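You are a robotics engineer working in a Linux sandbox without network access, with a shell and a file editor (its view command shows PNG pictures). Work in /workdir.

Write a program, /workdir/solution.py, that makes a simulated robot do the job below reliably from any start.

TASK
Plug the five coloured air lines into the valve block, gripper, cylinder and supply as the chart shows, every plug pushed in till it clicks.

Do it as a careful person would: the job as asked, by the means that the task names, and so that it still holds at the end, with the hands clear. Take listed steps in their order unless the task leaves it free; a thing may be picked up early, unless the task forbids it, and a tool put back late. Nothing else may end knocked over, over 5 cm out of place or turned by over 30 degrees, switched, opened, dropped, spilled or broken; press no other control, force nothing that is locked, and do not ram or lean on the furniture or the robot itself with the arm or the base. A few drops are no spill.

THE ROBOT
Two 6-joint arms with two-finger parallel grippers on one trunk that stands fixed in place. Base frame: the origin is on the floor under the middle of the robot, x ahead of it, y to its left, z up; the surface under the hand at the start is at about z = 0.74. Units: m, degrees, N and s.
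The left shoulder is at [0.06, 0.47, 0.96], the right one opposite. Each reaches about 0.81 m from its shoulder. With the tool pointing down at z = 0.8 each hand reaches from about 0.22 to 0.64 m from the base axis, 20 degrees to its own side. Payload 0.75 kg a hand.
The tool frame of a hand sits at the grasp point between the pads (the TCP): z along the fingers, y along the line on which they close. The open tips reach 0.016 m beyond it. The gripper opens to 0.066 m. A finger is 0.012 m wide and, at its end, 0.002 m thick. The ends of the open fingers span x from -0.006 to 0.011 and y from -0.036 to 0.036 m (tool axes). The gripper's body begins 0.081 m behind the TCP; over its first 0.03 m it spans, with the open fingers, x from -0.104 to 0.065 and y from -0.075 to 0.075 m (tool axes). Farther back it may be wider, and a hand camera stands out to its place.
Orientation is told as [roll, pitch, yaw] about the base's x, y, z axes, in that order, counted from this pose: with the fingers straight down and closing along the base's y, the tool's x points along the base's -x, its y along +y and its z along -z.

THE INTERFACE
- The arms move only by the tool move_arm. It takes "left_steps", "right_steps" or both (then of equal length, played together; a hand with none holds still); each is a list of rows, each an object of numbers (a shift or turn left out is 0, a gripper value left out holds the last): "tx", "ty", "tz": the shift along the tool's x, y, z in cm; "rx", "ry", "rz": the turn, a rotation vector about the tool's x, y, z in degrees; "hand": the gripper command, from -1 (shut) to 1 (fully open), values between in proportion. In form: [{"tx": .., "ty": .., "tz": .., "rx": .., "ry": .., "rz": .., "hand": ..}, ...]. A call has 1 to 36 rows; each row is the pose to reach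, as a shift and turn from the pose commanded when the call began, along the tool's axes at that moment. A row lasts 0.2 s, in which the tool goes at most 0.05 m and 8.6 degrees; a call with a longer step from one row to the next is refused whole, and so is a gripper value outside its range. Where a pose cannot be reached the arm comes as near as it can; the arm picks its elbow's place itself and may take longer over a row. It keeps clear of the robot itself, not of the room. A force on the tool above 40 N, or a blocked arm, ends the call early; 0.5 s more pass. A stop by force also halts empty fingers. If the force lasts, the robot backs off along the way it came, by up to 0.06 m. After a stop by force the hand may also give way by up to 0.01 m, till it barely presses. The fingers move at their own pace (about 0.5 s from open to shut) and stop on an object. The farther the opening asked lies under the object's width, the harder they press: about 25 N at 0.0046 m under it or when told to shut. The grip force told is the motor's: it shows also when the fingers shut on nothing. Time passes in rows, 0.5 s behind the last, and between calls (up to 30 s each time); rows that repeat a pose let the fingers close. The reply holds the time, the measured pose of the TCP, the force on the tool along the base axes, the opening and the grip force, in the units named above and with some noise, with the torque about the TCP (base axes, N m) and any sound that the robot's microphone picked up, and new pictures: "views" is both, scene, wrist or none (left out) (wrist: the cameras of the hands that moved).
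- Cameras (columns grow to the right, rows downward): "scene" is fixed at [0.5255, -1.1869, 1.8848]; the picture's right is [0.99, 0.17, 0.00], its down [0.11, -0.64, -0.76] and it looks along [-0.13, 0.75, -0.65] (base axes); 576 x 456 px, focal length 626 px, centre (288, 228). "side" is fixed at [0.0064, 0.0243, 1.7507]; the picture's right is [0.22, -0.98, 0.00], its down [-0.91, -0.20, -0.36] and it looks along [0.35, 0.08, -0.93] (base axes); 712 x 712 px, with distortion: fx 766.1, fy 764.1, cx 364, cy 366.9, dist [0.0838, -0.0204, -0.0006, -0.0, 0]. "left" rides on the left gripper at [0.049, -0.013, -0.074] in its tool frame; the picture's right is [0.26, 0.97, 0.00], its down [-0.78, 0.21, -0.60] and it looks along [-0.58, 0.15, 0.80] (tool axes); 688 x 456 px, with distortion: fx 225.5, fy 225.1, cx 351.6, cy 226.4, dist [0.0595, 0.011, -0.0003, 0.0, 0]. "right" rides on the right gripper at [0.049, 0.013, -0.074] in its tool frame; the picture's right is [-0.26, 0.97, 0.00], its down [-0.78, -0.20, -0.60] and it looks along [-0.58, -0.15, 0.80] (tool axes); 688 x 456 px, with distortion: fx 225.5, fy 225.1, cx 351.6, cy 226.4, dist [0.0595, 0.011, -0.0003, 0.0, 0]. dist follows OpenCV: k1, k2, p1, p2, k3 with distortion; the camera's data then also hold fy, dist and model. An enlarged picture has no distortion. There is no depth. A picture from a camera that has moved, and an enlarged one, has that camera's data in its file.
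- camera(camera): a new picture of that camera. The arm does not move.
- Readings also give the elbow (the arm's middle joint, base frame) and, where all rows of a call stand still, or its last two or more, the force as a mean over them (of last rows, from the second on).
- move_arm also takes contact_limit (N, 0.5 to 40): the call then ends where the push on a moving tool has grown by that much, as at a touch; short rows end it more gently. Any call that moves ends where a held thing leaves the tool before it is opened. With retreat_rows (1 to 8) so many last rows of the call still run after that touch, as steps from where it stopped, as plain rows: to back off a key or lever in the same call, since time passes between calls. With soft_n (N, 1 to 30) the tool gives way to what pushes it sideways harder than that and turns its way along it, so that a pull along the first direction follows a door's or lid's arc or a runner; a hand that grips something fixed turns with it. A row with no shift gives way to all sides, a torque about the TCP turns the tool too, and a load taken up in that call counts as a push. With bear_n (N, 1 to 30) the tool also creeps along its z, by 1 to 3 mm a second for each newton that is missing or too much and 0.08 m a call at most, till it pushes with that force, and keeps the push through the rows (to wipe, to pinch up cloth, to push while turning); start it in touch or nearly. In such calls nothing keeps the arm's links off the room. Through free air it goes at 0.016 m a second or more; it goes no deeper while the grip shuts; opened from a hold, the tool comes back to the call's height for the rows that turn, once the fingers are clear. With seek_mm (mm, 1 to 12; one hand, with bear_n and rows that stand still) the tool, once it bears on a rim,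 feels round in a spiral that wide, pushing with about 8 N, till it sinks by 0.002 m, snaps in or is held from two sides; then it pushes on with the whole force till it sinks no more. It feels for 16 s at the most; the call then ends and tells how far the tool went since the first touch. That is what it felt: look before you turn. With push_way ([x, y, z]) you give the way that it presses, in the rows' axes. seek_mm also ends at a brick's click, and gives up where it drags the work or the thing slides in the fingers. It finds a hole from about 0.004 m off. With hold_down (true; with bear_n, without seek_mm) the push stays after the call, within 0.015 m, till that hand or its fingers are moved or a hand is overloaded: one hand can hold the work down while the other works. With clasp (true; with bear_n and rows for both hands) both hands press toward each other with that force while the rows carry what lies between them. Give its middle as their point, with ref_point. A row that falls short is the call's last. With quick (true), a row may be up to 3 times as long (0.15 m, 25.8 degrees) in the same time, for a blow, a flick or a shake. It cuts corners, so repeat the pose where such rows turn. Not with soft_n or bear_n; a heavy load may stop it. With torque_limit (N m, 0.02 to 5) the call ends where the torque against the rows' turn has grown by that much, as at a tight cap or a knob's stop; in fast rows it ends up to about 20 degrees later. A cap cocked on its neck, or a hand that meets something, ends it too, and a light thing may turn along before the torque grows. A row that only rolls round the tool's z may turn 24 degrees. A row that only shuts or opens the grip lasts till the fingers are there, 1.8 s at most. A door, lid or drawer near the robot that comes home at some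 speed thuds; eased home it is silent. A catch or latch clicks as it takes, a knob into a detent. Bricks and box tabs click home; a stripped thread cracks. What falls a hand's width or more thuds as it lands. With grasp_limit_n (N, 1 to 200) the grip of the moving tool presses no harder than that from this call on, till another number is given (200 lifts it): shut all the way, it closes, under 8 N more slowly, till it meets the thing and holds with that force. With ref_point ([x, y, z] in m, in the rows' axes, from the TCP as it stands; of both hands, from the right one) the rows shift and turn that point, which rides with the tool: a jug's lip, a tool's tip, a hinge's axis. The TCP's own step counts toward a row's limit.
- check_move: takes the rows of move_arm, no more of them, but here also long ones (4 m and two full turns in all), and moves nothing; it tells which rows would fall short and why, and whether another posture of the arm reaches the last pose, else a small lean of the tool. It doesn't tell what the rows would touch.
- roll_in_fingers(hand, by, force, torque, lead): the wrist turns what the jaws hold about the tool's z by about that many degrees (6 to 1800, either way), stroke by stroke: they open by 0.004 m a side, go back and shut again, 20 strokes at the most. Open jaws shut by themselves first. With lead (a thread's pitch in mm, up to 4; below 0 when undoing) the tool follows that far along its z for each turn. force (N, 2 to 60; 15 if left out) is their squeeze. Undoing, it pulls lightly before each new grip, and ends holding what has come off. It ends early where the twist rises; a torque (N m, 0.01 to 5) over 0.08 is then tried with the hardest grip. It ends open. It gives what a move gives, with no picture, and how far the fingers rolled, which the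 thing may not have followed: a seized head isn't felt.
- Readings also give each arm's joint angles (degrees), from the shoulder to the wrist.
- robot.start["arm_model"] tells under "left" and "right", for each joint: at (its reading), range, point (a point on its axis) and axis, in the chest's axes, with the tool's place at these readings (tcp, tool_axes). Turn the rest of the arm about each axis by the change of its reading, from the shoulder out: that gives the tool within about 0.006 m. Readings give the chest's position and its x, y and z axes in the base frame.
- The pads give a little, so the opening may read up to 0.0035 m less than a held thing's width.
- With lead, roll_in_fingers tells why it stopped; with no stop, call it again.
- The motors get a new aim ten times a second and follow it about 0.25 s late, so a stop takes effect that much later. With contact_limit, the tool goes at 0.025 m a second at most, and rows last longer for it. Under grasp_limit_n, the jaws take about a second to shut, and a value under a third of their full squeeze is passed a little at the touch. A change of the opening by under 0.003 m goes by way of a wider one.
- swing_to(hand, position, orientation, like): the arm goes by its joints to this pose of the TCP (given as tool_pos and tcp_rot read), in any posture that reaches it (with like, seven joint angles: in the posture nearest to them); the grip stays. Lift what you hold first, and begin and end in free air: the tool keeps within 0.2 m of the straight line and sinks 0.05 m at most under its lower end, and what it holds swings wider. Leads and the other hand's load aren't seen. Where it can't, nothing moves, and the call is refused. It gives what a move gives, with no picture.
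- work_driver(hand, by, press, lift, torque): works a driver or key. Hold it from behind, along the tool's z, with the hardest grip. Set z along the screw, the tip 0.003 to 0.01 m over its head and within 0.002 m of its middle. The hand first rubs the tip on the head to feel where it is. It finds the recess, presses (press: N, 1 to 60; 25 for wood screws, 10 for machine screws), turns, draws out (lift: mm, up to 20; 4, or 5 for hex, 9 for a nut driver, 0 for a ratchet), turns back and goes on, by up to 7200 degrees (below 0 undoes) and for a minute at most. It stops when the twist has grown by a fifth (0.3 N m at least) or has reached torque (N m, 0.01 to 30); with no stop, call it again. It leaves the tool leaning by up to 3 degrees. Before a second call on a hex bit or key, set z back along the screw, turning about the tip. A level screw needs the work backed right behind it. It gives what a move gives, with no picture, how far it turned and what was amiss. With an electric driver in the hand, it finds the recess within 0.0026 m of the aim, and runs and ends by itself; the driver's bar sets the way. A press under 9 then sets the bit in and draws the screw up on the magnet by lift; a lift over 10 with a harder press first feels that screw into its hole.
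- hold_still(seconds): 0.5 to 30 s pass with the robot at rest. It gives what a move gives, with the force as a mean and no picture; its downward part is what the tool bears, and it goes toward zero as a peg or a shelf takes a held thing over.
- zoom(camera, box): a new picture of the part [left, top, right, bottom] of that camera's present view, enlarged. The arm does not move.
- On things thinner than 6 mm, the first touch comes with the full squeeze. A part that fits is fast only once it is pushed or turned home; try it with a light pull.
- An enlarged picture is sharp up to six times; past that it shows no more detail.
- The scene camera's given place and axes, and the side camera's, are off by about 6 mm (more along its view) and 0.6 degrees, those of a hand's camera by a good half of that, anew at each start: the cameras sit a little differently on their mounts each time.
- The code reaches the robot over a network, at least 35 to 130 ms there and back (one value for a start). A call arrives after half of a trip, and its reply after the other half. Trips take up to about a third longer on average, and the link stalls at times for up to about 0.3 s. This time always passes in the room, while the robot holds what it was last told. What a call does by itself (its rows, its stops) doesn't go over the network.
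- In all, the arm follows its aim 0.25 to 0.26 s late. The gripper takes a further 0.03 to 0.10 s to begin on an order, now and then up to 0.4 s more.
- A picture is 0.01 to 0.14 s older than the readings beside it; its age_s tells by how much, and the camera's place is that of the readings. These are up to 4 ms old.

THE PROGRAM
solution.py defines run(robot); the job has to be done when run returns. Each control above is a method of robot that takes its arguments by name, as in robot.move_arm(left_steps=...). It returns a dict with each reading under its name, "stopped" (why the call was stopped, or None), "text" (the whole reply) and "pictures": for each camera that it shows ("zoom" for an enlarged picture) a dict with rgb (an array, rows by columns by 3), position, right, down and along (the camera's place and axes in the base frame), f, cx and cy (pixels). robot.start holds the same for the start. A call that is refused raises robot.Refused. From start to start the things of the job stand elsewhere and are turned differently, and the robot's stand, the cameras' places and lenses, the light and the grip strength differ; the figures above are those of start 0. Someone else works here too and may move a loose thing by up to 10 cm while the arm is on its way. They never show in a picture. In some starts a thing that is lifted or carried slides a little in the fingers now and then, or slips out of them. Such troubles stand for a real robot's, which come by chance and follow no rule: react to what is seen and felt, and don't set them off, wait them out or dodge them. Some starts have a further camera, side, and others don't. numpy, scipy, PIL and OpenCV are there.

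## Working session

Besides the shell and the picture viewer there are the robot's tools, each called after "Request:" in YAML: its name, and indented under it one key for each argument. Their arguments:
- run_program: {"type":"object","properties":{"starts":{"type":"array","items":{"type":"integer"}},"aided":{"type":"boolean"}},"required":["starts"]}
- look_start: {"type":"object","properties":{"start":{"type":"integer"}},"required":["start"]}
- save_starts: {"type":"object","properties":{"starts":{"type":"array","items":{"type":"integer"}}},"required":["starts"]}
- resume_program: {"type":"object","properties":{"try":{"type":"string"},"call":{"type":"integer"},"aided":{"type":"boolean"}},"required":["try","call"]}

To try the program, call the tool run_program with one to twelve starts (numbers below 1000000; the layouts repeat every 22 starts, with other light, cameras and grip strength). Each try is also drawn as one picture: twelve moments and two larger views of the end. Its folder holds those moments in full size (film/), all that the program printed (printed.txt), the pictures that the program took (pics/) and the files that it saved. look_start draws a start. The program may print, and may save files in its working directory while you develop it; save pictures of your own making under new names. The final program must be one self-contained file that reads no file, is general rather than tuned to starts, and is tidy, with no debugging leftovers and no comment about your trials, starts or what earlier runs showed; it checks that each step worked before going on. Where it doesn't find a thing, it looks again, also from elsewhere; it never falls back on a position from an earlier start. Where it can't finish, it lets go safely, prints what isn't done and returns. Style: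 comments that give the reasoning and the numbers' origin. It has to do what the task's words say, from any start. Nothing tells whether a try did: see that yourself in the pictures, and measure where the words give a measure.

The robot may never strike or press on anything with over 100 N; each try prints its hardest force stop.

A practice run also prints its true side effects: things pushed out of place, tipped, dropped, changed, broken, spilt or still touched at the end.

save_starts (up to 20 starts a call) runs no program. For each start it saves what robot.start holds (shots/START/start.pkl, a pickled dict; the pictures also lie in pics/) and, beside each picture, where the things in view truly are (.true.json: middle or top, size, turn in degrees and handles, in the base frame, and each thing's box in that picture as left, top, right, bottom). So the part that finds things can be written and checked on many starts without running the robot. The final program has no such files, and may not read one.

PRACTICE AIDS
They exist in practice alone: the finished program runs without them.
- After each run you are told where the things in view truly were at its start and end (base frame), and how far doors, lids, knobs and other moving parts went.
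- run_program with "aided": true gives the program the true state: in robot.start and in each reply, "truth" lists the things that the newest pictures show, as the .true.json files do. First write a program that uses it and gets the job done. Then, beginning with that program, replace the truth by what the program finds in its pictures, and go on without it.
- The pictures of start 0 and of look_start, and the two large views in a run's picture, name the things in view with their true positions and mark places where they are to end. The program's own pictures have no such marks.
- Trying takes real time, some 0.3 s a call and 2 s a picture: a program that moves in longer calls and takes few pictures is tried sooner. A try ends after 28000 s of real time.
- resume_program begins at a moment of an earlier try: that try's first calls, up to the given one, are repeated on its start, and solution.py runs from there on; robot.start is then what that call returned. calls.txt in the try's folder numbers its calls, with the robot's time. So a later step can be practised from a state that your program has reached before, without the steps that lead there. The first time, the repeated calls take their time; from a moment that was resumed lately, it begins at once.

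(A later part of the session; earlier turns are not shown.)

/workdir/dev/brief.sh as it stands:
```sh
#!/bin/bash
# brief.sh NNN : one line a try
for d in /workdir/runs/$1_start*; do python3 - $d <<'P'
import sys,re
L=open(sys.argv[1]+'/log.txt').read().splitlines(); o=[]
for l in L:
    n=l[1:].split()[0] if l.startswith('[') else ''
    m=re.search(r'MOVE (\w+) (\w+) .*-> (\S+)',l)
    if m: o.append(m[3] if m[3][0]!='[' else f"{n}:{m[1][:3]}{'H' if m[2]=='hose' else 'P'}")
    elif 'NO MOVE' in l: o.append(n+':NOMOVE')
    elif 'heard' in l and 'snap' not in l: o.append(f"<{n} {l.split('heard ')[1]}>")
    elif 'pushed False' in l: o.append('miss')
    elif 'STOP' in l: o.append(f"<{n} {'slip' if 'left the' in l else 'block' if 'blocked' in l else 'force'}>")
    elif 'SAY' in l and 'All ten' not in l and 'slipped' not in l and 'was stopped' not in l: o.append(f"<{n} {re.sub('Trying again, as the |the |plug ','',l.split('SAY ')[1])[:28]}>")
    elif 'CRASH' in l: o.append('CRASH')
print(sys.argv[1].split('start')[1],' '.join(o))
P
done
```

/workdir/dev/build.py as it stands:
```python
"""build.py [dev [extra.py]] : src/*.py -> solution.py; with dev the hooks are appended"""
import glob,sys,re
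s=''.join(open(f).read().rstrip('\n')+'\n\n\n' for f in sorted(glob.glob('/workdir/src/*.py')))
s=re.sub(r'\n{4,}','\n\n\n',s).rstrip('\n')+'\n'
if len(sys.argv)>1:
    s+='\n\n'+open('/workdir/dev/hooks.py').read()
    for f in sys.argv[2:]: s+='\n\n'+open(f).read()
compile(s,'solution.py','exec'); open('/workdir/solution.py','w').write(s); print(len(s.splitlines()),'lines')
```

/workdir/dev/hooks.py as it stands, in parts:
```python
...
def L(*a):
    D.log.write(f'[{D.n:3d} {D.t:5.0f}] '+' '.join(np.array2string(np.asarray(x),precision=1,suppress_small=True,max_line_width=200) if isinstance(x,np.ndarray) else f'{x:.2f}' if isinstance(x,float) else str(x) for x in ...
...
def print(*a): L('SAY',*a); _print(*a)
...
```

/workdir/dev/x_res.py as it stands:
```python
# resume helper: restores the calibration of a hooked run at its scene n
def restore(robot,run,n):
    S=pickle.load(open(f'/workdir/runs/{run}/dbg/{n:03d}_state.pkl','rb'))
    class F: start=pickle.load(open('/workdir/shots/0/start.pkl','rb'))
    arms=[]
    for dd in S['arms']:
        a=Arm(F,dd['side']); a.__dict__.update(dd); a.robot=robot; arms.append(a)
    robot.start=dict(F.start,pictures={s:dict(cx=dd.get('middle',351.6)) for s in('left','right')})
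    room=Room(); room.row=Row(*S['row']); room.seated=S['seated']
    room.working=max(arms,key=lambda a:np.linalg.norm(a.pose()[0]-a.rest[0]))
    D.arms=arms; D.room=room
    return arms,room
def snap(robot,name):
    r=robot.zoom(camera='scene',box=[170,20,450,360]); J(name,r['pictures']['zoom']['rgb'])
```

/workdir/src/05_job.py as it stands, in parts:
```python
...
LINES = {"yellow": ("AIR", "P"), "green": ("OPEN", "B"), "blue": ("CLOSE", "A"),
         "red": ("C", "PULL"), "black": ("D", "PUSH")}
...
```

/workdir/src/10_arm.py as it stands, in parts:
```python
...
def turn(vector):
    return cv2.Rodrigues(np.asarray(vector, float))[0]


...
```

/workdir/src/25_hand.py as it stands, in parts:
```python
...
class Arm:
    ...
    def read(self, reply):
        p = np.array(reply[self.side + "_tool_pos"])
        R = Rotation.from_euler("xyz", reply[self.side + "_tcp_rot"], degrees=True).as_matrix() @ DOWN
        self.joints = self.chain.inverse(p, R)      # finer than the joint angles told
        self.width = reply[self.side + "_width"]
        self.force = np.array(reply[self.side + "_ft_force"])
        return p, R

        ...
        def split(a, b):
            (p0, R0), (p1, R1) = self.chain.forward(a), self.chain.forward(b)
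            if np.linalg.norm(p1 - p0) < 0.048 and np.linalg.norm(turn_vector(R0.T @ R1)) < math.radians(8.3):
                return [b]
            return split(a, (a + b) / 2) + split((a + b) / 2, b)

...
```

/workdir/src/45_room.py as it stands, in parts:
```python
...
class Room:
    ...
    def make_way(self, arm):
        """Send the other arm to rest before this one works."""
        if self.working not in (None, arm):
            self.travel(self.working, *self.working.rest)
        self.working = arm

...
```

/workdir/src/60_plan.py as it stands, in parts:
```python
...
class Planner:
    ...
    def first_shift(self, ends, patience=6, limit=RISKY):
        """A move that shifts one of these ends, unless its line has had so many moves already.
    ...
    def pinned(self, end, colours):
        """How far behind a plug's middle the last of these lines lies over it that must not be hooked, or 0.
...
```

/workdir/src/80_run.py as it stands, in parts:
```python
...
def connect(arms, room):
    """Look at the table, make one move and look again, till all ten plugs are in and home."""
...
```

```bash
cd /workdir && python3 - <<'E'
import sys
sys.path.insert(0,'/workdir/dev'); from ed import sub
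sub('60_plan','''        walled in by the plugs in their ports. Then the lines are taken in turn; a plug that would
        wall in another is put off for as long as anything else can be done."""''','''        walled in by the plugs in their ports. Then the lines are taken in turn. A plug that would wall
        in another, or carry a loose line up to the units, is put off while anything else can be done."""''')
sub('60_plan','''                move = self.first_shift(due) or (plugging if due in ([], [end]) else None)
''','''                harmless = due in ([], [end]) and not self.pinned(end, self.unfinished)
                move = self.first_shift(due) or harmless and plugging
''')
sub('60_plan','''        self.port_costs = {}
''','''        self.unfinished = [colour for colour in LINES if colour not in self.fast]
        self.port_costs = {}
''')
sub('60_plan',"self.pinned(end, set(LINES).difference(self.fast))","self.pinned(end, self.unfinished)")
E
cat > dev/x_go.py <<'E'
exec(open('/workdir/dev/x_res.py').read())
import glob
def _run(robot):
    t=robot.start['time_s']; found=[]
    for run in CASES:
        calls={int(l.split()[0]):float(l.split()[1]) for l in open(f'/workdir/runs/{run}/calls.txt') if l[0].isdigit()}
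        for f in glob.glob(f'/workdir/runs/{run}/dbg/*_state.pkl'):
            n=int(os.path.basename(f).split('_')[0]); found.append((abs(calls[n]-t),run,n))
    _,run,n=min(found); L('resumed',run,n,_)
    arms,room=restore(robot,run,n)
    connect(arms,room); room.make_way(None); print('seated',len(room.seated))
CASES=['035_start238','035_start233']
E
python3 dev/build.py dev dev/x_go.py
```

```text
1989 lines
```

Request:
resume_program:
  try: "035_start238"
  call: 404
  aided: true

```text
start 238: the program ran to its end; ended at 816 s after 191 calls; force stops 1, the hardest at 40 N; side effects: none; picture: runs/037_start238/film.png
truly, at the start (base frame, m): red air line middle [0.321, -0.05, 0.743]; red hose plug middle [0.285, 0.185, 0.747], turned 3.0 degrees; red hose plug middle [0.359, -0.284, 0.747], turned 5.0 degrees; blue air line middle [0.33, 0.039, 0.744]; blue hose plug middle [0.353, 0.275, 0.747], turned -6.0 degrees; blue hose plug middle [0.289, -0.194, 0.747], turned -6.0 degrees; yellow air line middle [0.521, 0.118, 0.744]; yellow hose plug middle [0.559, 0.352, 0.747], turned -14.0 degrees; yellow hose plug middle [0.495, -0.118, 0.752], turned -178.0 degrees; black air line middle [0.462, 0.05, 0.744]; black hose plug middle [0.417, 0.283, 0.747], turned 2.0 degrees; black hose plug middle [0.512, -0.182, 0.747], turned 96.0 degrees; green air line middle [0.498, -0.036, 0.743]; green hose plug middle [0.544, 0.195, 0.747], turned -15.0 degrees; green hose plug middle [0.449, -0.268, 0.747], turned -16.0 degrees; finger tip middle [0.387, 0.515, 0.749], turned -100.0 degrees
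truly, at the end (base frame, m): red air line middle [0.425, -0.141, 0.76]; red hose plug middle [0.539, -0.042, 0.78], turned 77.0 degrees; red hose plug middle [0.539, -0.255, 0.78], turned 164.0 degrees; blue air line middle [0.419, 0.134, 0.759]; blue hose plug middle [0.539, 0.168, 0.78], turned -37.0 degrees; blue hose plug middle [0.539, 0.084, 0.781], turned 84.0 degrees; yellow air line middle [0.441, 0.151, 0.755]; yellow hose plug middle [0.539, 0.29, 0.779], turned -84.0 degrees; yellow hose plug middle [0.538, 0.0, 0.781], turned -85.0 degrees; black air line middle [0.421, -0.152, 0.756]; black hose plug middle [0.539, -0.084, 0.779], turned 86.0 degrees; black hose plug middle [0.539, -0.195, 0.78], turned 100.0 degrees; green air line middle [0.46, 0.152, 0.779]; green hose plug middle [0.539, 0.212, 0.78], turned 91.0 degrees; green hose plug middle [0.538, 0.041, 0.78], turned -89.0 degrees; model forearm middle [0.491, -0.594, 0.922], turned to 120.0 degrees (shut 0.0, open 120.0)
truly, parts that move: model forearm turns from 0 (shut) to 120 (open) degrees: 120 at the start, 120 to 120 on the way, 120 at the end
Trying again, as the fingers did not close on the green hose alone.
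seated 10
```

Request:
resume_program:
  try: "035_start233"
  call: 246
  aided: true

```text
start 233: the program ran to its end; ended at 879 s after 395 calls; force stops 1, the hardest at 40 N; side effects: none; picture: runs/038_start233/film.png
truly, at the start (base frame, m): red air line middle [0.303, -0.065, 0.743]; red hose plug middle [0.314, 0.172, 0.747], turned -12.0 degrees; red hose plug middle [0.292, -0.302, 0.747], turned -10.0 degrees; blue air line middle [0.352, 0.124, 0.743]; blue hose plug middle [0.414, 0.353, 0.747], turned -23.0 degrees; blue hose plug middle [0.288, -0.105, 0.747], turned -104.0 degrees; yellow air line middle [0.523, -0.052, 0.743]; yellow hose plug middle [0.542, 0.184, 0.747], turned -13.0 degrees; yellow hose plug middle [0.496, -0.287, 0.747], turned -11.0 degrees; black air line middle [0.479, -0.044, 0.744]; black hose plug middle [0.411, 0.183, 0.747], turned 6.0 degrees; black hose plug middle [0.543, -0.272, 0.747], turned -5.0 degrees; green air line middle [0.487, 0.055, 0.744]; green hose plug middle [0.492, 0.292, 0.747], turned -10.0 degrees; green hose plug middle [0.469, -0.182, 0.747], turned -98.0 degrees
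truly, at the end (base frame, m): red air line middle [0.44, -0.192, 0.769]; red hose plug middle [0.539, -0.043, 0.78], turned 156.0 degrees; red hose plug middle [0.539, -0.255, 0.78], turned 128.0 degrees; blue air line middle [0.452, 0.199, 0.765]; blue hose plug middle [0.538, 0.169, 0.781], turned -179.0 degrees; blue hose plug middle [0.539, 0.085, 0.78], turned 87.0 degrees; yellow air line middle [0.447, 0.123, 0.758]; yellow hose plug middle [0.539, 0.289, 0.78], turned 86.0 degrees; yellow hose plug middle [0.539, 0.0, 0.78], turned 91.0 degrees; black air line middle [0.429, -0.165, 0.771]; black hose plug middle [0.539, -0.084, 0.78], turned 90.0 degrees; black hose plug middle [0.539, -0.195, 0.78], turned -92.0 degrees; green air line middle [0.423, 0.113, 0.755]; green hose plug middle [0.539, 0.212, 0.78], turned -7.0 degrees; green hose plug middle [0.539, 0.041, 0.779], turned -90.0 degrees; model forearm middle [0.491, -0.594, 0.922], turned to 120.0 degrees (shut 0.0, open 120.0)
truly, parts that move: model forearm turns from 0 (shut) to 120 (open) degrees: 120 at the start, 120 to 120 on the way, 120 at the end
seated 10
```

Request:
resume_program:
  try: "035_start233"
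  call: 430
  aided: true

```text
start 233: the program ran to its end; ended at 827 s after 177 calls; force stops 1, the hardest at 40 N; side effects: none; picture: runs/039_start233/film.png
truly, at the start (base frame, m): red air line middle [0.303, -0.065, 0.743]; red hose plug middle [0.314, 0.172, 0.747], turned -12.0 degrees; red hose plug middle [0.292, -0.302, 0.747], turned -10.0 degrees; blue air line middle [0.352, 0.124, 0.743]; blue hose plug middle [0.414, 0.353, 0.747], turned -23.0 degrees; blue hose plug middle [0.288, -0.105, 0.747], turned -104.0 degrees; yellow air line middle [0.523, -0.052, 0.743]; yellow hose plug middle [0.542, 0.184, 0.747], turned -13.0 degrees; yellow hose plug middle [0.496, -0.287, 0.747], turned -11.0 degrees; black air line middle [0.479, -0.044, 0.744]; black hose plug middle [0.411, 0.183, 0.747], turned 6.0 degrees; black hose plug middle [0.543, -0.272, 0.747], turned -5.0 degrees; green air line middle [0.487, 0.055, 0.744]; green hose plug middle [0.492, 0.292, 0.747], turned -10.0 degrees; green hose plug middle [0.469, -0.182, 0.747], turned -98.0 degrees
truly, at the end (base frame, m): red air line middle [0.429, -0.161, 0.759]; red hose plug middle [0.539, -0.042, 0.78], turned 83.0 degrees; red hose plug middle [0.539, -0.255, 0.78], turned 14.0 degrees; blue air line middle [0.418, 0.128, 0.759]; blue hose plug middle [0.538, 0.168, 0.78], turned 47.0 degrees; blue hose plug middle [0.539, 0.084, 0.78], turned 99.0 degrees; yellow air line middle [0.441, 0.132, 0.759]; yellow hose plug middle [0.539, 0.29, 0.78], turned -89.0 degrees; yellow hose plug middle [0.539, 0.001, 0.78], turned -90.0 degrees; black air line middle [0.45, -0.146, 0.764]; black hose plug middle [0.539, -0.084, 0.78], turned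 92.0 degrees; black hose plug middle [0.539, -0.195, 0.78], turned -88.0 degrees; green air line middle [0.422, 0.114, 0.756]; green hose plug middle [0.539, 0.212, 0.78], turned -8.0 degrees; green hose plug middle [0.539, 0.042, 0.78], turned -90.0 degrees; model forearm middle [0.491, -0.594, 0.922], turned to 120.0 degrees (shut 0.0, open 120.0)
truly, parts that move: model forearm turns from 0 (shut) to 120 (open) degrees: 120 at the start, 120 to 120 on the way, 120 at the end
Trying again, as the fingers did not close on the black hose alone.
seated 10
```

```bash
cd /workdir; cp bak/013/solution.py solution.py; for r in 037 038 039; do dev/brief.sh $r; done
```

```text
238 9:greH 38:greH 63:greH 92:greH <100 force> <101 fingers did not close on gre> 113:greH OPEN <191 seated 10>
233 PULL 38:blaH 65:blaH C AIR 156:yelH P PUSH 244:blaH 273:blaH D <365 force> <395 seated 10>
233 9:blaH <19 fingers did not close on bla> 31:blaH 59:blaH PUSH <167 force> <177 seated 10>
```

```bash
cd /workdir; mkdir -p bak/015 && cp src/*.py bak/015/; for a in "037_start238 100" "038_start233 365" "039_start233 167"; do set -- $a; echo "== $1"; awk -v n=$2 '{m=substr($0,2,3)+0} m>=n-8 && m<=n+6' runs/$1/log.txt | cut -c1-175; done; echo; for f in runs/03[35]_start*/log.txt; do grep -B3 -A1 "STOP.*force" $f | cut -c1-130 | sed "s|^|$(echo $f | cut -c6-17) |"; done | head -70
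```

```text
== 037_start238
[ 92   686] scene [85, 87, 90, 92] yel:SS430 gre:SL420 blu:SS440 red:SS435 bla:SS435
[ 92   686] MOVE green hose right [-191.5 -354. ] -14 t/l [5. 0.] w/a [14.  0.] -> [-210. -290.] cpu 0.72
[ 93   690]   grip 24.00 -> 24.30 tip z 336.14 F [-6.  -4.9 -2.6]
[ 95   692]  hose moved [-0.4 -1.5  0. ] 0.00
[ 96   694]   settle [ 0.9 -0.1  0.5] F [1.1 3.1 3.9]
[ 98   696]   settle [-0.6 -1.4  2. ] F [-3.2 -4.2  1.1]
[100   698] STOP stopped in row 1 (right hand): the force on the tool passed its limit at 40 N (the readings are from after the stop); the commanded pose is now the measured o
[100   698]   grip 0.00 -> 10.40 tip z 2.92 F [-4.2 -6.2 -0.3]
[101   699]   grip 14.00 -> 14.20 tip z 3.01 F [-1.9 -2.5 -1.3]
[101   699] SAY Trying again, as the fingers did not close on the green hose alone.
[103   700]   grip 20.00 -> 20.10 tip z 3.12 F [-1.7 -4.6 -2.4]
== 038_start233
[358   836]  seat A share 0.89 port 0.96 (np.float64(0.5), [-2.0, -0.0, -3.0], [0.0, -0.2, 0.0]) truth x 539.00
[360   837]  seat B share 0.89 port 0.95 (np.float64(2.2), [3.0, -0.0, 23.0], [0.3, 0.0, 0.0]) truth x 538.00
[361   839]   settle [0.8 0.6 0.3] F [-13.1  15.3   1.6]
[362   840]   settle [ 0.3 -0.  -0.4] F [-14.   14.6   3.4]
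[363   841]   grip 0.00 -> 13.50 tip z 34.69 F [-5.9  4.5  4.8]
[365   843] STOP stopped in row 1 (left hand): the force on the tool passed its limit at 40 N (the readings are from after the stop); the commanded pose is now the measured on
[367   844]   grip 24.00 -> 24.60 tip z 33.93 F [-5.6  6.4 -2.2]
[370   847]  seat B share 0.89 port 0.95 (np.float64(1.1), [3.0, -0.0, 24.0], [0.3, 0.0, 0.0]) truth x 539.00
== 039_start233
[159   807]  seat C share 0.92 port 0.95 (np.float64(-0.2), [0.0, -0.0, 1.0], [0.4, 0.2, 0.0]) truth x 539.00
[161   809]  seat D share 0.70 port 0.96 (np.float64(2.4), [3.0, 0.0, 1.0], [-1.0, 0.0, 0.0]) truth x 537.00
[163   811]   settle [-0.1  0.2 -1. ] F [16.5 16.1 -5.6]
[164   812]   settle [-0.3  0.5  2. ] F [-12.  -10.6   3.1]
[165   813]   grip 0.00 -> 13.10 tip z 36.27 F [-7.2 -5.7  4.6]
[166   814] heard snap
[167   815] STOP stopped in row 1 (right hand): the force on the tool passed its limit at 40 N (the readings are from after the stop); the commanded pose is now the measured o
[169   818]   grip 24.00 -> 24.10 tip z 36.04 F [-4.6 -4.1 -1. ]
[172   820]  seat D share 0.69 port 0.97 (np.float64(-0.2), [2.0, -0.0, 1.0], [-0.2, -0.0, 0.0]) truth x 539.00

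033_start132 [230   324]  hover like 0.98 share 0.90 moved [-0.7  0.3 -0.1] [ 0.5 -0.3  0.8] vs truth [ 5.6 -6.2 -0.1]
033_start132 [231   325]   settle [-0.5  1.2 -0.1] F [ 2.5 -1.3  4.9]
033_start132 [232   326]   settle [-0.5  0.6  0.3] F [ 1.9 -2.7  7.7]
033_start132 [233   327] STOP stopped in row 1 (left hand): the force on the tool passed its limit at 40 N (the readings are from after the sto
033_start132 [233   327]   grip 0.00 -> 17.40 tip z 4.29 F [-0.2  0.1 -4.8]
035_start277 [464   639]   settle [ 1.7 -0.7 -0.5] F [-13.3  12.6   2.2]
035_start277 [465   640]   settle [ 1.  -0.8 -0.4] F [-14.6  12.    3.3]
035_start277 [466   641]   grip 0.00 -> 12.90 tip z 33.59 F [-5.7  4.5  5.2]
035_start277 [469   644] STOP stopped in row 1 (left hand): the force on the tool passed its limit at 40 N (the readings are from after the sto
035_start277 [471   646]   grip 24.00 -> 23.90 tip z 33.43 F [-0.4 -0.2 -2.1]
035_start277 --
035_start277 [476   651]   settle [-0.1  1.8 -0.8] F [-0.1  0.4  1.8]
035_start277 [477   652]   settle [ 0.7 -0.4  1.4] F [-14.   12.6   2.7]
035_start277 [478   653]   grip 0.00 -> 13.00 tip z 35.61 F [-11.1   8.3   6.1]
035_start277 [480   655] STOP stopped in row 1 (left hand): the force on the tool passed its limit at 40 N (the readings are from after the sto
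035_start277 [482   657]   grip 24.00 -> 23.90 tip z 35.83 F [ 4.7 -4.7 -1.7]
035_start277 --
035_start277 [524   698]   settle [ 1.8 -1.6  0.9] F [-13.3  16.4   3.8]
035_start277 [525   699]   settle [ 0.4 -0.7  0.5] F [-14.5  18.8   4.3]
035_start277 [526   700]   grip 0.00 -> 13.40 tip z 35.54 F [-7.8  8.6  3.6]
035_start277 [527   701] STOP stopped in row 1 (left hand): the force on the tool passed its limit at 40 N (the readings are from after the sto
035_start277 [529   703]   grip 24.00 -> 24.60 tip z 35.57 F [ 1.  -0.2 -2.4]
```

```bash
cd /workdir; python3 dev/build.py dev
```

```text
1975 lines
```

Request:
run_program:
  starts: [233,238,299,304,321,326,298,301,303,305,309,308]
  aided: true

```text
start 233: the program ran to its end; ended at 875 s after 634 calls; force stops 0; side effects: none; picture: runs/040_start233/film.png
truly, at the start (base frame, m): red air line middle [0.303, -0.065, 0.743]; red hose plug middle [0.314, 0.172, 0.747], turned -12.0 degrees; red hose plug middle [0.292, -0.302, 0.747], turned -10.0 degrees; blue air line middle [0.352, 0.124, 0.743]; blue hose plug middle [0.414, 0.353, 0.747], turned -23.0 degrees; blue hose plug middle [0.288, -0.105, 0.747], turned -104.0 degrees; yellow air line middle [0.523, -0.052, 0.743]; yellow hose plug middle [0.542, 0.184, 0.747], turned -13.0 degrees; yellow hose plug middle [0.496, -0.287, 0.747], turned -11.0 degrees; black air line middle [0.479, -0.044, 0.744]; black hose plug middle [0.411, 0.183, 0.747], turned 6.0 degrees; black hose plug middle [0.543, -0.272, 0.747], turned -5.0 degrees; green air line middle [0.487, 0.055, 0.744]; green hose plug middle [0.492, 0.292, 0.747], turned -10.0 degrees; green hose plug middle [0.469, -0.182, 0.747], turned -98.0 degrees
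truly, at the end (base frame, m): red air line middle [0.425, -0.144, 0.758]; red hose plug middle [0.539, -0.042, 0.78], turned 81.0 degrees; red hose plug middle [0.539, -0.255, 0.78], turned 113.0 degrees; blue air line middle [0.419, 0.117, 0.761]; blue hose plug middle [0.538, 0.168, 0.78], turned -7.0 degrees; blue hose plug middle [0.539, 0.084, 0.78], turned 91.0 degrees; yellow air line middle [0.441, 0.132, 0.76]; yellow hose plug middle [0.539, 0.289, 0.78], turned 111.0 degrees; yellow hose plug middle [0.539, 0.0, 0.78], turned -92.0 degrees; black air line middle [0.417, -0.141, 0.759]; black hose plug middle [0.539, -0.084, 0.78], turned 104.0 degrees; black hose plug middle [0.539, -0.195, 0.78], turned -90.0 degrees; green air line middle [0.421, 0.12, 0.759]; green hose plug middle [0.539, 0.212, 0.78], turned -67.0 degrees; green hose plug middle [0.539, 0.041, 0.78], turned -88.0 degrees; model forearm middle [0.491, -0.594, 0.922], turned to 120.0 degrees (shut 0.0, open 120.0)
truly, parts that move: model forearm turns from 0 (shut) to 120 (open) degrees: 120 at the start, 120 to 120 on the way, 120 at the end
Trying again, as the black plug is not where it was seen.
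Trying again, as the black plug is not where it was seen.
Trying again, as the fingers did not close on the black hose alone.
Trying again, as the fingers did not close on the black hose alone.
Trying again, as the fingers did not close on the black hose alone.
All ten plugs have clicked in.

start 238: the program ran to its end; ended at 741 s after 537 calls; force stops 0; side effects: none; picture: runs/040_start238/film.png
truly, at the start (base frame, m): red air line middle [0.321, -0.05, 0.743]; red hose plug middle [0.285, 0.185, 0.747], turned 3.0 degrees; red hose plug middle [0.359, -0.284, 0.747], turned 5.0 degrees; blue air line middle [0.33, 0.039, 0.744]; blue hose plug middle [0.353, 0.275, 0.747], turned -6.0 degrees; blue hose plug middle [0.289, -0.194, 0.747], turned -6.0 degrees; yellow air line middle [0.521, 0.118, 0.744]; yellow hose plug middle [0.559, 0.352, 0.747], turned -14.0 degrees; yellow hose plug middle [0.495, -0.118, 0.752], turned -178.0 degrees; black air line middle [0.462, 0.05, 0.744]; black hose plug middle [0.417, 0.283, 0.747], turned 2.0 degrees; black hose plug middle [0.512, -0.182, 0.747], turned 96.0 degrees; green air line middle [0.498, -0.036, 0.743]; green hose plug middle [0.544, 0.195, 0.747], turned -15.0 degrees; green hose plug middle [0.449, -0.268, 0.747], turned -16.0 degrees; finger tip middle [0.387, 0.515, 0.749], turned -100.0 degrees
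truly, at the end (base frame, m): red air line middle [0.433, -0.122, 0.755]; red hose plug middle [0.539, -0.042, 0.78], turned 80.0 degrees; red hose plug middle [0.539, -0.255, 0.779], turned -167.0 degrees; blue air line middle [0.417, 0.131, 0.76]; blue hose plug middle [0.539, 0.168, 0.78], turned 74.0 degrees; blue hose plug middle [0.538, 0.084, 0.78], turned 2.0 degrees; yellow air line middle [0.438, 0.142, 0.757]; yellow hose plug middle [0.538, 0.29, 0.78], turned -82.0 degrees; yellow hose plug middle [0.539, 0.001, 0.78], turned 86.0 degrees; black air line middle [0.451, -0.188, 0.763]; black hose plug middle [0.539, -0.084, 0.78], turned 100.0 degrees; black hose plug middle [0.539, -0.195, 0.78], turned 100.0 degrees; green air line middle [0.465, 0.072, 0.761]; green hose plug middle [0.538, 0.212, 0.779], turned 89.0 degrees; green hose plug middle [0.539, 0.041, 0.78], turned -87.0 degrees; model forearm middle [0.491, -0.594, 0.922], turned to 120.0 degrees (shut 0.0, open 120.0)
truly, parts that move: model forearm turns from 0 (shut) to 120 (open) degrees: 120 at the start, 120 to 120 on the way, 120 at the end
Trying again, as the fingers did not close on the yellow hose alone.
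All ten plugs have clicked in.

start 299: the program ran to its end; ended at 659 s after 464 calls; force stops 0; side effects: none; picture: runs/040_start299/film.png
truly, at the start (base frame, m): red air line middle [0.303, -0.065, 0.743]; red hose plug middle [0.314, 0.172, 0.747], turned -12.0 degrees; red hose plug middle [0.292, -0.302, 0.747], turned -10.0 degrees; blue air line middle [0.352, 0.124, 0.743]; blue hose plug middle [0.414, 0.353, 0.747], turned -23.0 degrees; blue hose plug middle [0.288, -0.105, 0.747], turned -104.0 degrees; yellow air line middle [0.523, -0.052, 0.743]; yellow hose plug middle [0.542, 0.184, 0.747], turned -13.0 degrees; yellow hose plug middle [0.496, -0.287, 0.747], turned -11.0 degrees; black air line middle [0.479, -0.044, 0.744]; black hose plug middle [0.411, 0.183, 0.747], turned 6.0 degrees; black hose plug middle [0.543, -0.272, 0.747], turned -5.0 degrees; green air line middle [0.487, 0.055, 0.744]; green hose plug middle [0.492, 0.292, 0.747], turned -10.0 degrees; green hose plug middle [0.469, -0.182, 0.747], turned -98.0 degrees
truly, at the end (base frame, m): red air line middle [0.423, -0.147, 0.758]; red hose plug middle [0.538, -0.042, 0.78], turned 83.0 degrees; red hose plug middle [0.539, -0.255, 0.779], turned 165.0 degrees; blue air line middle [0.418, 0.129, 0.759]; blue hose plug middle [0.539, 0.168, 0.78], turned -133.0 degrees; blue hose plug middle [0.539, 0.084, 0.779], turned 159.0 degrees; yellow air line middle [0.448, 0.133, 0.76]; yellow hose plug middle [0.539, 0.29, 0.78], turned -86.0 degrees; yellow hose plug middle [0.539, 0.0, 0.78], turned 93.0 degrees; black air line middle [0.432, -0.177, 0.758]; black hose plug middle [0.539, -0.084, 0.78], turned -38.0 degrees; black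 hose plug middle [0.539, -0.195, 0.78], turned 90.0 degrees; green air line middle [0.422, 0.112, 0.758]; green hose plug middle [0.538, 0.212, 0.78], turned 100.0 degrees; green hose plug middle [0.539, 0.041, 0.78], turned -85.0 degrees; model forearm middle [0.491, -0.594, 0.922], turned to 120.0 degrees (shut 0.0, open 120.0)
truly, parts that move: model forearm turns from 0 (shut) to 120 (open) degrees: 120 at the start, 120 to 120 on the way, 120 at the end
All ten plugs have clicked in.

start 304: the program ran to its end; ended at 616 s after 462 calls; force stops 0; side effects: none; picture: runs/040_start304/film.png
truly, at the start (base frame, m): red air line middle [0.321, -0.05, 0.743]; red hose plug middle [0.285, 0.185, 0.747], turned 3.0 degrees; red hose plug middle [0.359, -0.284, 0.747], turned 5.0 degrees; blue air line middle [0.33, 0.039, 0.744]; blue hose plug middle [0.353, 0.275, 0.747], turned -6.0 degrees; blue hose plug middle [0.289, -0.194, 0.747], turned -6.0 degrees; yellow air line middle [0.521, 0.118, 0.744]; yellow hose plug middle [0.559, 0.352, 0.747], turned -14.0 degrees; yellow hose plug middle [0.495, -0.118, 0.752], turned -178.0 degrees; black air line middle [0.462, 0.05, 0.744]; black hose plug middle [0.417, 0.283, 0.747], turned 2.0 degrees; black hose plug middle [0.512, -0.182, 0.747], turned 96.0 degrees; green air line middle [0.498, -0.036, 0.743]; green hose plug middle [0.544, 0.195, 0.747], turned -15.0 degrees; green hose plug middle [0.449, -0.268, 0.747], turned -16.0 degrees
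truly, at the end (base frame, m): red air line middle [0.424, -0.147, 0.759]; red hose plug middle [0.539, -0.042, 0.78], turned 68.0 degrees; red hose plug middle [0.538, -0.255, 0.78], turned 40.0 degrees; blue air line middle [0.419, 0.126, 0.759]; blue hose plug middle [0.539, 0.168, 0.78], turned 66.0 degrees; blue hose plug middle [0.539, 0.084, 0.78], turned 91.0 degrees; yellow air line middle [0.438, 0.144, 0.76]; yellow hose plug middle [0.539, 0.29, 0.779], turned 28.0 degrees; yellow hose plug middle [0.539, 0.0, 0.78], turned -73.0 degrees; black air line middle [0.43, -0.174, 0.758]; black hose plug middle [0.539, -0.084, 0.78], turned 68.0 degrees; black hose plug middle [0.539, -0.195, 0.78], turned 17.0 degrees; green air line middle [0.431, 0.092, 0.759]; green hose plug middle [0.539, 0.212, 0.78], turned 89.0 degrees; green hose plug middle [0.538, 0.041, 0.78], turned -86.0 degrees; model forearm middle [0.491, -0.594, 0.922], turned to 120.0 degrees (shut 0.0, open 120.0)
truly, parts that move: model forearm turns from 0 (shut) to 120 (open) degrees: 120 at the start, 120 to 120 on the way, 120 at the end
All ten plugs have clicked in.

start 321: the program ran to its end; ended at 747 s after 550 calls; force stops 0; side effects: none; picture: runs/040_start321/film.png
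truly, at the start (base frame, m): red air line middle [0.303, -0.065, 0.743]; red hose plug middle [0.314, 0.172, 0.747], turned -12.0 degrees; red hose plug middle [0.292, -0.302, 0.747], turned -10.0 degrees; blue air line middle [0.352, 0.124, 0.743]; blue hose plug middle [0.414, 0.353, 0.747], turned -23.0 degrees; blue hose plug middle [0.288, -0.105, 0.747], turned -104.0 degrees; yellow air line middle [0.523, -0.052, 0.743]; yellow hose plug middle [0.542, 0.184, 0.747], turned -13.0 degrees; yellow hose plug middle [0.496, -0.287, 0.747], turned -11.0 degrees; black air line middle [0.479, -0.044, 0.744]; black hose plug middle [0.411, 0.183, 0.747], turned 6.0 degrees; black hose plug middle [0.543, -0.272, 0.747], turned -5.0 degrees; green air line middle [0.487, 0.055, 0.744]; green hose plug middle [0.492, 0.292, 0.747], turned -10.0 degrees; green hose plug middle [0.469, -0.182, 0.747], turned -98.0 degrees
truly, at the end (base frame, m): red air line middle [0.424, -0.143, 0.759]; red hose plug middle [0.538, -0.042, 0.78], turned 97.0 degrees; red hose plug middle [0.539, -0.255, 0.78], turned 151.0 degrees; blue air line middle [0.418, 0.125, 0.757]; blue hose plug middle [0.539, 0.168, 0.78], turned 42.0 degrees; blue hose plug middle [0.539, 0.084, 0.779], turned 151.0 degrees; yellow air line middle [0.438, 0.137, 0.76]; yellow hose plug middle [0.539, 0.289, 0.78], turned -88.0 degrees; yellow hose plug middle [0.539, -0.001, 0.78], turned -90.0 degrees; black air line middle [0.417, -0.143, 0.76]; black hose plug middle [0.538, -0.084, 0.78], turned 92.0 degrees; black hose plug middle [0.539, -0.195, 0.78], turned 73.0 degrees; green air line middle [0.431, 0.094, 0.757]; green hose plug middle [0.539, 0.212, 0.78], turned -33.0 degrees; green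 hose plug middle [0.539, 0.041, 0.78], turned -88.0 degrees; model forearm middle [0.491, -0.594, 0.922], turned to 120.0 degrees (shut 0.0, open 120.0)
truly, parts that move: model forearm turns from 0 (shut) to 120 (open) degrees: 120 at the start, 120 to 120 on the way, 120 at the end
Trying again, as the black plug does not show in the fingers as it should.
All ten plugs have clicked in.

start 326: the program ran to its end; ended at 650 s after 492 calls; force stops 0; side effects: none; picture: runs/040_start326/film.png
truly, at the start (base frame, m): red air line middle [0.321, -0.05, 0.743]; red hose plug middle [0.285, 0.185, 0.747], turned 3.0 degrees; red hose plug middle [0.359, -0.284, 0.747], turned 5.0 degrees; blue air line middle [0.33, 0.039, 0.744]; blue hose plug middle [0.353, 0.275, 0.747], turned -6.0 degrees; blue hose plug middle [0.289, -0.194, 0.747], turned -6.0 degrees; yellow air line middle [0.521, 0.118, 0.744]; yellow hose plug middle [0.559, 0.353, 0.747], turned -14.0 degrees; yellow hose plug middle [0.495, -0.117, 0.752], turned -178.0 degrees; black air line middle [0.462, 0.05, 0.744]; black hose plug middle [0.417, 0.283, 0.747], turned 2.0 degrees; black hose plug middle [0.512, -0.181, 0.747], turned 96.0 degrees; green air line middle [0.498, -0.036, 0.743]; green hose plug middle [0.544, 0.195, 0.747], turned -15.0 degrees; green hose plug middle [0.449, -0.268, 0.747], turned -16.0 degrees
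truly, at the end (base frame, m): red air line middle [0.424, -0.147, 0.759]; red hose plug middle [0.539, -0.042, 0.78], turned 85.0 degrees; red hose plug middle [0.539, -0.255, 0.779], turned 158.0 degrees; blue air line middle [0.418, 0.128, 0.757]; blue hose plug middle [0.539, 0.168, 0.78], turned 31.0 degrees; blue hose plug middle [0.539, 0.084, 0.779], turned 177.0 degrees; yellow air line middle [0.437, 0.145, 0.759]; yellow hose plug middle [0.538, 0.29, 0.78], turned -89.0 degrees; yellow hose plug middle [0.539, 0.0, 0.78], turned -91.0 degrees; black air line middle [0.425, -0.167, 0.757]; black hose plug middle [0.539, -0.084, 0.779], turned 61.0 degrees; black hose plug middle [0.539, -0.195, 0.78], turned -168.0 degrees; green air line middle [0.426, 0.098, 0.757]; green hose plug middle [0.538, 0.211, 0.78], turned 92.0 degrees; green hose plug middle [0.538, 0.041, 0.78], turned -88.0 degrees; model forearm middle [0.492, -0.594, 0.922], turned to 120.0 degrees (shut 0.0, open 120.0)
truly, parts that move: model forearm turns from 0 (shut) to 120 (open) degrees: 120 at the start, 120 to 120 on the way, 120 at the end
All ten plugs have clicked in.

start 298: the program ran to its end; ended at 627 s after 463 calls; force stops 0; side effects: none; picture: runs/040_start298/film.png
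truly, at the start (base frame, m): red air line middle [0.297, 0.005, 0.743]; red hose plug middle [0.289, 0.242, 0.747], turned -7.0 degrees; red hose plug middle [0.305, -0.232, 0.747], turned -7.0 degrees; blue air line middle [0.358, 0.13, 0.743]; blue hose plug middle [0.372, 0.366, 0.747], turned -12.0 degrees; blue hose plug middle [0.342, -0.107, 0.747], turned -12.0 degrees; yellow air line middle [0.471, 0.181, 0.743]; yellow hose plug middle [0.497, 0.416, 0.747], turned -19.0 degrees; yellow hose plug middle [0.437, -0.053, 0.747], turned -18.0 degrees; black air line middle [0.479, -0.026, 0.744]; black hose plug middle [0.431, 0.202, 0.747], turned -66.0 degrees; black hose plug middle [0.498, -0.261, 0.747], turned 4.0 degrees; green air line middle [0.515, 0.036, 0.744]; green hose plug middle [0.544, 0.271, 0.747], turned 173.0 degrees; green hose plug middle [0.523, -0.199, 0.747], turned 9.0 degrees; model finger middle [0.405, -0.45, 0.769], turned -90.0 degrees
truly, at the end (base frame, m): red air line middle [0.423, -0.096, 0.761]; red hose plug middle [0.539, 0.008, 0.78], turned -90.0 degrees; red hose plug middle [0.539, -0.205, 0.78], turned 62.0 degrees; blue air line middle [0.417, 0.179, 0.76]; blue hose plug middle [0.538, 0.218, 0.78], turned 68.0 degrees; blue hose plug middle [0.538, 0.134, 0.78], turned 72.0 degrees; yellow air line middle [0.44, 0.186, 0.757]; yellow hose plug middle [0.539, 0.339, 0.78], turned 85.0 degrees; yellow hose plug middle [0.539, 0.05, 0.78], turned 85.0 degrees; black air line middle [0.42, -0.107, 0.758]; black hose plug middle [0.539, -0.034, 0.78], turned 93.0 degrees; black hose plug middle [0.539, -0.145, 0.78], turned 101.0 degrees; green air line middle [0.422, 0.165, 0.759]; green hose plug middle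 [0.539, 0.262, 0.781], turned 92.0 degrees; green hose plug middle [0.539, 0.092, 0.78], turned 89.0 degrees; model forearm middle [0.491, -0.544, 0.922], turned to 120.0 degrees (shut 0.0, open 120.0)
truly, parts that move: model forearm turns from 0 (shut) to 120 (open) degrees: 120 at the start, 120 to 120 on the way, 120 at the end
All ten plugs have clicked in.

start 301: the program ran to its end; ended at 658 s after 465 calls; force stops 1, the hardest at 40 N; side effects: none; picture: runs/040_start301/film.png
truly, at the start (base frame, m): red air line middle [0.296, -0.003, 0.743]; red hose plug middle [0.287, 0.226, 0.747], turned -23.0 degrees; red hose plug middle [0.323, -0.233, 0.747], turned -10.0 degrees; blue air line middle [0.308, 0.149, 0.744]; blue hose plug middle [0.316, 0.385, 0.747], turned -10.0 degrees; blue hose plug middle [0.278, -0.086, 0.747], turned -100.0 degrees; yellow air line middle [0.479, 0.206, 0.744]; yellow hose plug middle [0.417, 0.435, 0.747], turned 12.0 degrees; yellow hose plug middle [0.549, -0.02, 0.747], turned -68.0 degrees; black air line middle [0.443, 0.041, 0.743]; black hose plug middle [0.441, 0.278, 0.747], turned -7.0 degrees; black hose plug middle [0.446, -0.196, 0.747], turned -7.0 degrees; green air line middle [0.533, 0.142, 0.743]; green hose plug middle [0.547, 0.378, 0.747], turned -10.0 degrees; green hose plug middle [0.517, -0.094, 0.747], turned 2.0 degrees; air line chart middle [0.743, 0.08, 0.873], turned -93.0 degrees
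truly, at the end (base frame, m): red air line middle [0.423, -0.048, 0.759]; red hose plug middle [0.539, 0.058, 0.779], turned -69.0 degrees; red hose plug middle [0.539, -0.155, 0.78], turned 117.0 degrees; blue air line middle [0.417, 0.228, 0.758]; blue hose plug middle [0.539, 0.268, 0.779], turned -21.0 degrees; blue hose plug middle [0.538, 0.184, 0.779], turned -149.0 degrees; yellow air line middle [0.44, 0.241, 0.756]; yellow hose plug middle [0.539, 0.39, 0.779], turned -88.0 degrees; yellow hose plug middle [0.539, 0.1, 0.78], turned -114.0 degrees; black air line middle [0.422, -0.063, 0.758]; black hose plug middle [0.539, 0.016, 0.78], turned -91.0 degrees; black hose plug middle [0.539, -0.095, 0.78], turned 70.0 degrees; green air line middle [0.421, 0.223, 0.757]; green hose plug middle [0.539, 0.312, 0.78], turned 88.0 degrees; green hose plug middle [0.538, 0.142, 0.78], turned -159.0 degrees; model forearm middle [0.491, -0.494, 0.922], turned to 120.0 degrees (shut 0.0, open 120.0)
truly, parts that move: model forearm turns from 0 (shut) to 120 (open) degrees: 120 at the start, 120 to 120 on the way, 120 at the end
All ten plugs have clicked in.

start 303: the program ran to its end; ended at 789 s after 582 calls; force stops 1, the hardest at 40 N; side effects: none; picture: runs/040_start303/film.png
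truly, at the start (base frame, m): red air line middle [0.336, -0.066, 0.743]; red hose plug middle [0.318, 0.171, 0.747], turned -4.0 degrees; red hose plug middle [0.354, -0.302, 0.747], turned -4.0 degrees; blue air line middle [0.438, 0.156, 0.743]; blue hose plug middle [0.382, 0.387, 0.747], turned 12.0 degrees; blue hose plug middle [0.491, -0.075, 0.747], turned 4.0 degrees; yellow air line middle [0.399, 0.043, 0.743]; yellow hose plug middle [0.423, 0.279, 0.747], turned -87.0 degrees; yellow hose plug middle [0.374, -0.193, 0.747], turned -12.0 degrees; black air line middle [0.527, -0.017, 0.744]; black hose plug middle [0.488, 0.21, 0.747], turned -70.0 degrees; black hose plug middle [0.516, -0.251, 0.747], turned -11.0 degrees; green air line middle [0.509, 0.104, 0.743]; green hose plug middle [0.551, 0.336, 0.747], turned -19.0 degrees; green hose plug middle [0.467, -0.129, 0.747], turned -15.0 degrees
truly, at the end (base frame, m): red air line middle [0.424, -0.146, 0.759]; red hose plug middle [0.538, -0.042, 0.78], turned 94.0 degrees; red hose plug middle [0.539, -0.255, 0.78], turned 117.0 degrees; blue air line middle [0.419, 0.133, 0.758]; blue hose plug middle [0.539, 0.168, 0.779], turned 15.0 degrees; blue hose plug middle [0.539, 0.084, 0.78], turned -138.0 degrees; yellow air line middle [0.44, 0.141, 0.756]; yellow hose plug middle [0.539, 0.29, 0.78], turned -88.0 degrees; yellow hose plug middle [0.539, 0.0, 0.78], turned -92.0 degrees; black air line middle [0.484, -0.061, 0.773]; black hose plug middle [0.538, -0.083, 0.78], turned -67.0 degrees; black hose plug middle [0.539, -0.195, 0.78], turned 105.0 degrees; green air line middle [0.422, 0.121, 0.755]; green hose plug middle [0.539, 0.212, 0.779], turned 88.0 degrees; green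 hose plug middle [0.539, 0.042, 0.78], turned -91.0 degrees; model forearm middle [0.491, -0.594, 0.922], turned to 120.0 degrees (shut 0.0, open 120.0)
truly, parts that move: model forearm turns from 0 (shut) to 120 (open) degrees: 120 at the start, 120 to 120 on the way, 120 at the end
Trying again, as the plug slipped out.
Trying again, as the plug slipped out.
All ten plugs have clicked in.

start 305: the program ran to its end; ended at 581 s after 429 calls; force stops 0; side effects: none; picture: runs/040_start305/film.png
truly, at the start (base frame, m): red air line middle [0.344, -0.035, 0.743]; red hose plug middle [0.363, 0.202, 0.747], turned -13.0 degrees; red hose plug middle [0.325, -0.271, 0.747], turned -13.0 degrees; blue air line middle [0.483, 0.219, 0.744]; blue hose plug middle [0.434, 0.451, 0.747], turned 5.0 degrees; blue hose plug middle [0.543, -0.011, 0.747], turned -61.0 degrees; yellow air line middle [0.504, 0.011, 0.743]; yellow hose plug middle [0.503, 0.248, 0.747], turned -80.0 degrees; yellow hose plug middle [0.491, -0.224, 0.747], turned 9.0 degrees; black air line middle [0.475, -0.062, 0.745]; black hose plug middle [0.433, 0.171, 0.747], turned -170.0 degrees; black hose plug middle [0.546, -0.286, 0.747], turned 22.0 degrees; green air line middle [0.511, 0.216, 0.743]; green hose plug middle [0.572, 0.445, 0.747], turned -18.0 degrees; green hose plug middle [0.45, -0.014, 0.747], turned -28.0 degrees; air line chart middle [0.754, 0.124, 0.873], turned -97.0 degrees
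truly, at the end (base frame, m): red air line middle [0.424, -0.096, 0.758]; red hose plug middle [0.539, 0.009, 0.779], turned -81.0 degrees; red hose plug middle [0.539, -0.205, 0.779], turned 142.0 degrees; blue air line middle [0.49, 0.204, 0.759]; blue hose plug middle [0.539, 0.218, 0.779], turned -88.0 degrees; blue hose plug middle [0.539, 0.134, 0.78], turned 75.0 degrees; yellow air line middle [0.466, 0.164, 0.766]; yellow hose plug middle [0.539, 0.34, 0.78], turned 107.0 degrees; yellow hose plug middle [0.538, 0.049, 0.78], turned -88.0 degrees; black air line middle [0.434, -0.132, 0.759]; black hose plug middle [0.539, -0.034, 0.78], turned 90.0 degrees; black hose plug middle [0.539, -0.145, 0.779], turned 91.0 degrees; green air line middle [0.501, 0.191, 0.755]; green hose plug middle [0.539, 0.262, 0.78], turned 75.0 degrees; green hose plug middle [0.539, 0.092, 0.78], turned -83.0 degrees; model forearm middle [0.491, -0.544, 0.922], turned to 120.0 degrees (shut 0.0, open 120.0)
truly, parts that move: model forearm turns from 0 (shut) to 120 (open) degrees: 120 at the start, 120 to 120 on the way, 120 at the end
All ten plugs have clicked in.

start 309: the program ran to its end; ended at 645 s after 493 calls; force stops 0; side effects: none; picture: runs/040_start309/film.png
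truly, at the start (base frame, m): red air line middle [0.251, -0.168, 0.743]; red hose plug middle [0.267, 0.069, 0.747], turned -13.0 degrees; red hose plug middle [0.235, -0.404, 0.747], turned -12.0 degrees; blue air line middle [0.435, 0.01, 0.743]; blue hose plug middle [0.387, 0.242, 0.747], turned 4.0 degrees; blue hose plug middle [0.495, -0.219, 0.747], turned -67.0 degrees; yellow air line middle [0.333, -0.172, 0.743]; yellow hose plug middle [0.341, 0.065, 0.747], turned -11.0 degrees; yellow hose plug middle [0.324, -0.409, 0.747], turned -10.0 degrees; black air line middle [0.475, -0.183, 0.743]; black hose plug middle [0.479, 0.054, 0.747], turned -9.0 degrees; black hose plug middle [0.472, -0.42, 0.747], turned -6.0 degrees; green air line middle [0.383, -0.085, 0.743]; green hose plug middle [0.382, 0.152, 0.747], turned -8.0 degrees; green hose plug middle [0.385, -0.322, 0.747], turned -7.0 degrees
truly, at the end (base frame, m): red air line middle [0.373, -0.247, 0.76]; red hose plug middle [0.488, -0.142, 0.779], turned -22.0 degrees; red hose plug middle [0.489, -0.355, 0.78], turned -88.0 degrees; blue air line middle [0.372, 0.021, 0.76]; blue hose plug middle [0.489, 0.068, 0.78], turned -93.0 degrees; blue hose plug middle [0.489, -0.016, 0.779], turned -103.0 degrees; yellow air line middle [0.389, 0.042, 0.761]; yellow hose plug middle [0.489, 0.19, 0.78], turned 24.0 degrees; yellow hose plug middle [0.489, -0.1, 0.779], turned 139.0 degrees; black air line middle [0.368, -0.244, 0.758]; black hose plug middle [0.488, -0.184, 0.78], turned 137.0 degrees; black hose plug middle [0.489, -0.295, 0.78], turned 84.0 degrees; green air line middle [0.373, 0.012, 0.756]; green hose plug middle [0.489, 0.112, 0.78], turned 40.0 degrees; green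 hose plug middle [0.489, -0.058, 0.78], turned 123.0 degrees; red thumb nut middle [0.272, 0.44, 0.747], turned -90.0 degrees
All ten plugs have clicked in.

start 308: the program ran to its end; ended at 603 s after 443 calls; force stops 0; side effects: none; picture: runs/040_start308/film.png
truly, at the start (base frame, m): red air line middle [0.243, 0.086, 0.743]; red hose plug middle [0.259, 0.322, 0.747], turned -13.0 degrees; red hose plug middle [0.227, -0.151, 0.747], turned -12.0 degrees; blue air line middle [0.32, 0.213, 0.743]; blue hose plug middle [0.339, 0.45, 0.747], turned -12.0 degrees; blue hose plug middle [0.301, -0.023, 0.747], turned -13.0 degrees; yellow air line middle [0.411, 0.201, 0.743]; yellow hose plug middle [0.373, 0.436, 0.747], turned 4.0 degrees; yellow hose plug middle [0.45, -0.033, 0.747], turned 5.0 degrees; black air line middle [0.441, 0.01, 0.743]; black hose plug middle [0.451, 0.247, 0.747], turned -6.0 degrees; black hose plug middle [0.424, -0.227, 0.747], turned -11.0 degrees; green air line middle [0.468, 0.162, 0.743]; green hose plug middle [0.442, 0.397, 0.747], turned -3.0 degrees; green hose plug middle [0.494, -0.074, 0.747], turned -2.0 degrees; model finger middle [0.355, -0.4, 0.769], turned -90.0 degrees
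truly, at the end (base frame, m): red air line middle [0.374, -0.041, 0.76]; red hose plug middle [0.489, 0.058, 0.779], turned -19.0 degrees; red hose plug middle [0.489, -0.155, 0.779], turned -94.0 degrees; blue air line middle [0.368, 0.233, 0.759]; blue hose plug middle [0.489, 0.268, 0.779], turned 5.0 degrees; blue hose plug middle [0.489, 0.184, 0.78], turned -141.0 degrees; yellow air line middle [0.389, 0.244, 0.755]; yellow hose plug middle [0.489, 0.39, 0.779], turned -27.0 degrees; yellow hose plug middle [0.488, 0.1, 0.779], turned 163.0 degrees; black air line middle [0.368, -0.05, 0.757]; black hose plug middle [0.489, 0.016, 0.779], turned -74.0 degrees; black hose plug middle [0.489, -0.095, 0.78], turned 122.0 degrees; green air line middle [0.37, 0.223, 0.757]; green hose plug middle [0.489, 0.312, 0.779], turned 42.0 degrees; green hose plug middle [0.489, 0.142, 0.78], turned -153.0 degrees; model forearm middle [0.441, -0.494, 0.922], turned to 120.0 degrees (shut 0.0, open 120.0)
truly, parts that move: model forearm turns from 0 (shut) to 120 (open) degrees: 120 at the start, 120 to 120 on the way, 120 at the end
All ten plugs have clicked in.
```

```bash
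cd /workdir; cp bak/013/solution.py solution.py; dev/brief.sh 040
```

```text
233 44:blaH 70:yelH 97:yelP OPEN B AIR P 241:blaP <244 black is not where it was se> 254:blaP <258 black is not where it was se> 268:blaH <280 fingers did not close on bla> 292:blaH <301 fingers did not close on bla> 313:blaH <326 fingers did not close on bla> CLOSE PULL A C 464:blaH 490:blaH PUSH 555:blaH D
238 PULL C 110:yelH <120 fingers did not close on yel> 132:yelP 156:yelH OPEN B AIR P CLOSE 339:bluH PUSH A 429:blaH 456:blaH D
298 44:greH 69:greP AIR P OPEN B CLOSE A PUSH 315:blaH D PULL C
299 44:yelH OPEN B <122 block> CLOSE A AIR P PUSH 291:blaH D PULL C
301 44:yelH 72:greP OPEN B P AIR CLOSE A PUSH <298 force> miss 323:blaH D PULL C
303 44:greH <55 slip> 67:greH <78 slip> 90:greH 116:greP AIR P 198:bluP A CLOSE PUSH 316:blaH D 373:greH OPEN 429:greP B PULL C <565 force>
304 P 76:greH 102:yelP AIR OPEN B CLOSE A PUSH 308:blaH D PULL C
305 44:yelP A CLOSE OPEN B P AIR PUSH 289:blaH D PULL C
308 44:greP OPEN B CLOSE A 186:yelP AIR P PUSH 301:blaH D C PULL
309 OPEN B P miss AIR 180:bluP A 234:bluH 258:blaP CLOSE PUSH 345:blaH D PULL C
321 44:blaH 70:yelH 95:yelP OPEN B CLOSE A PUSH <258 black does not show in finge> P AIR PULL C 397:blaH PUSH 453:blaH D
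326 44:greH P 102:yelP AIR OPEN B CLOSE 245:bluP A PUSH 330:blaH D PULL C
```

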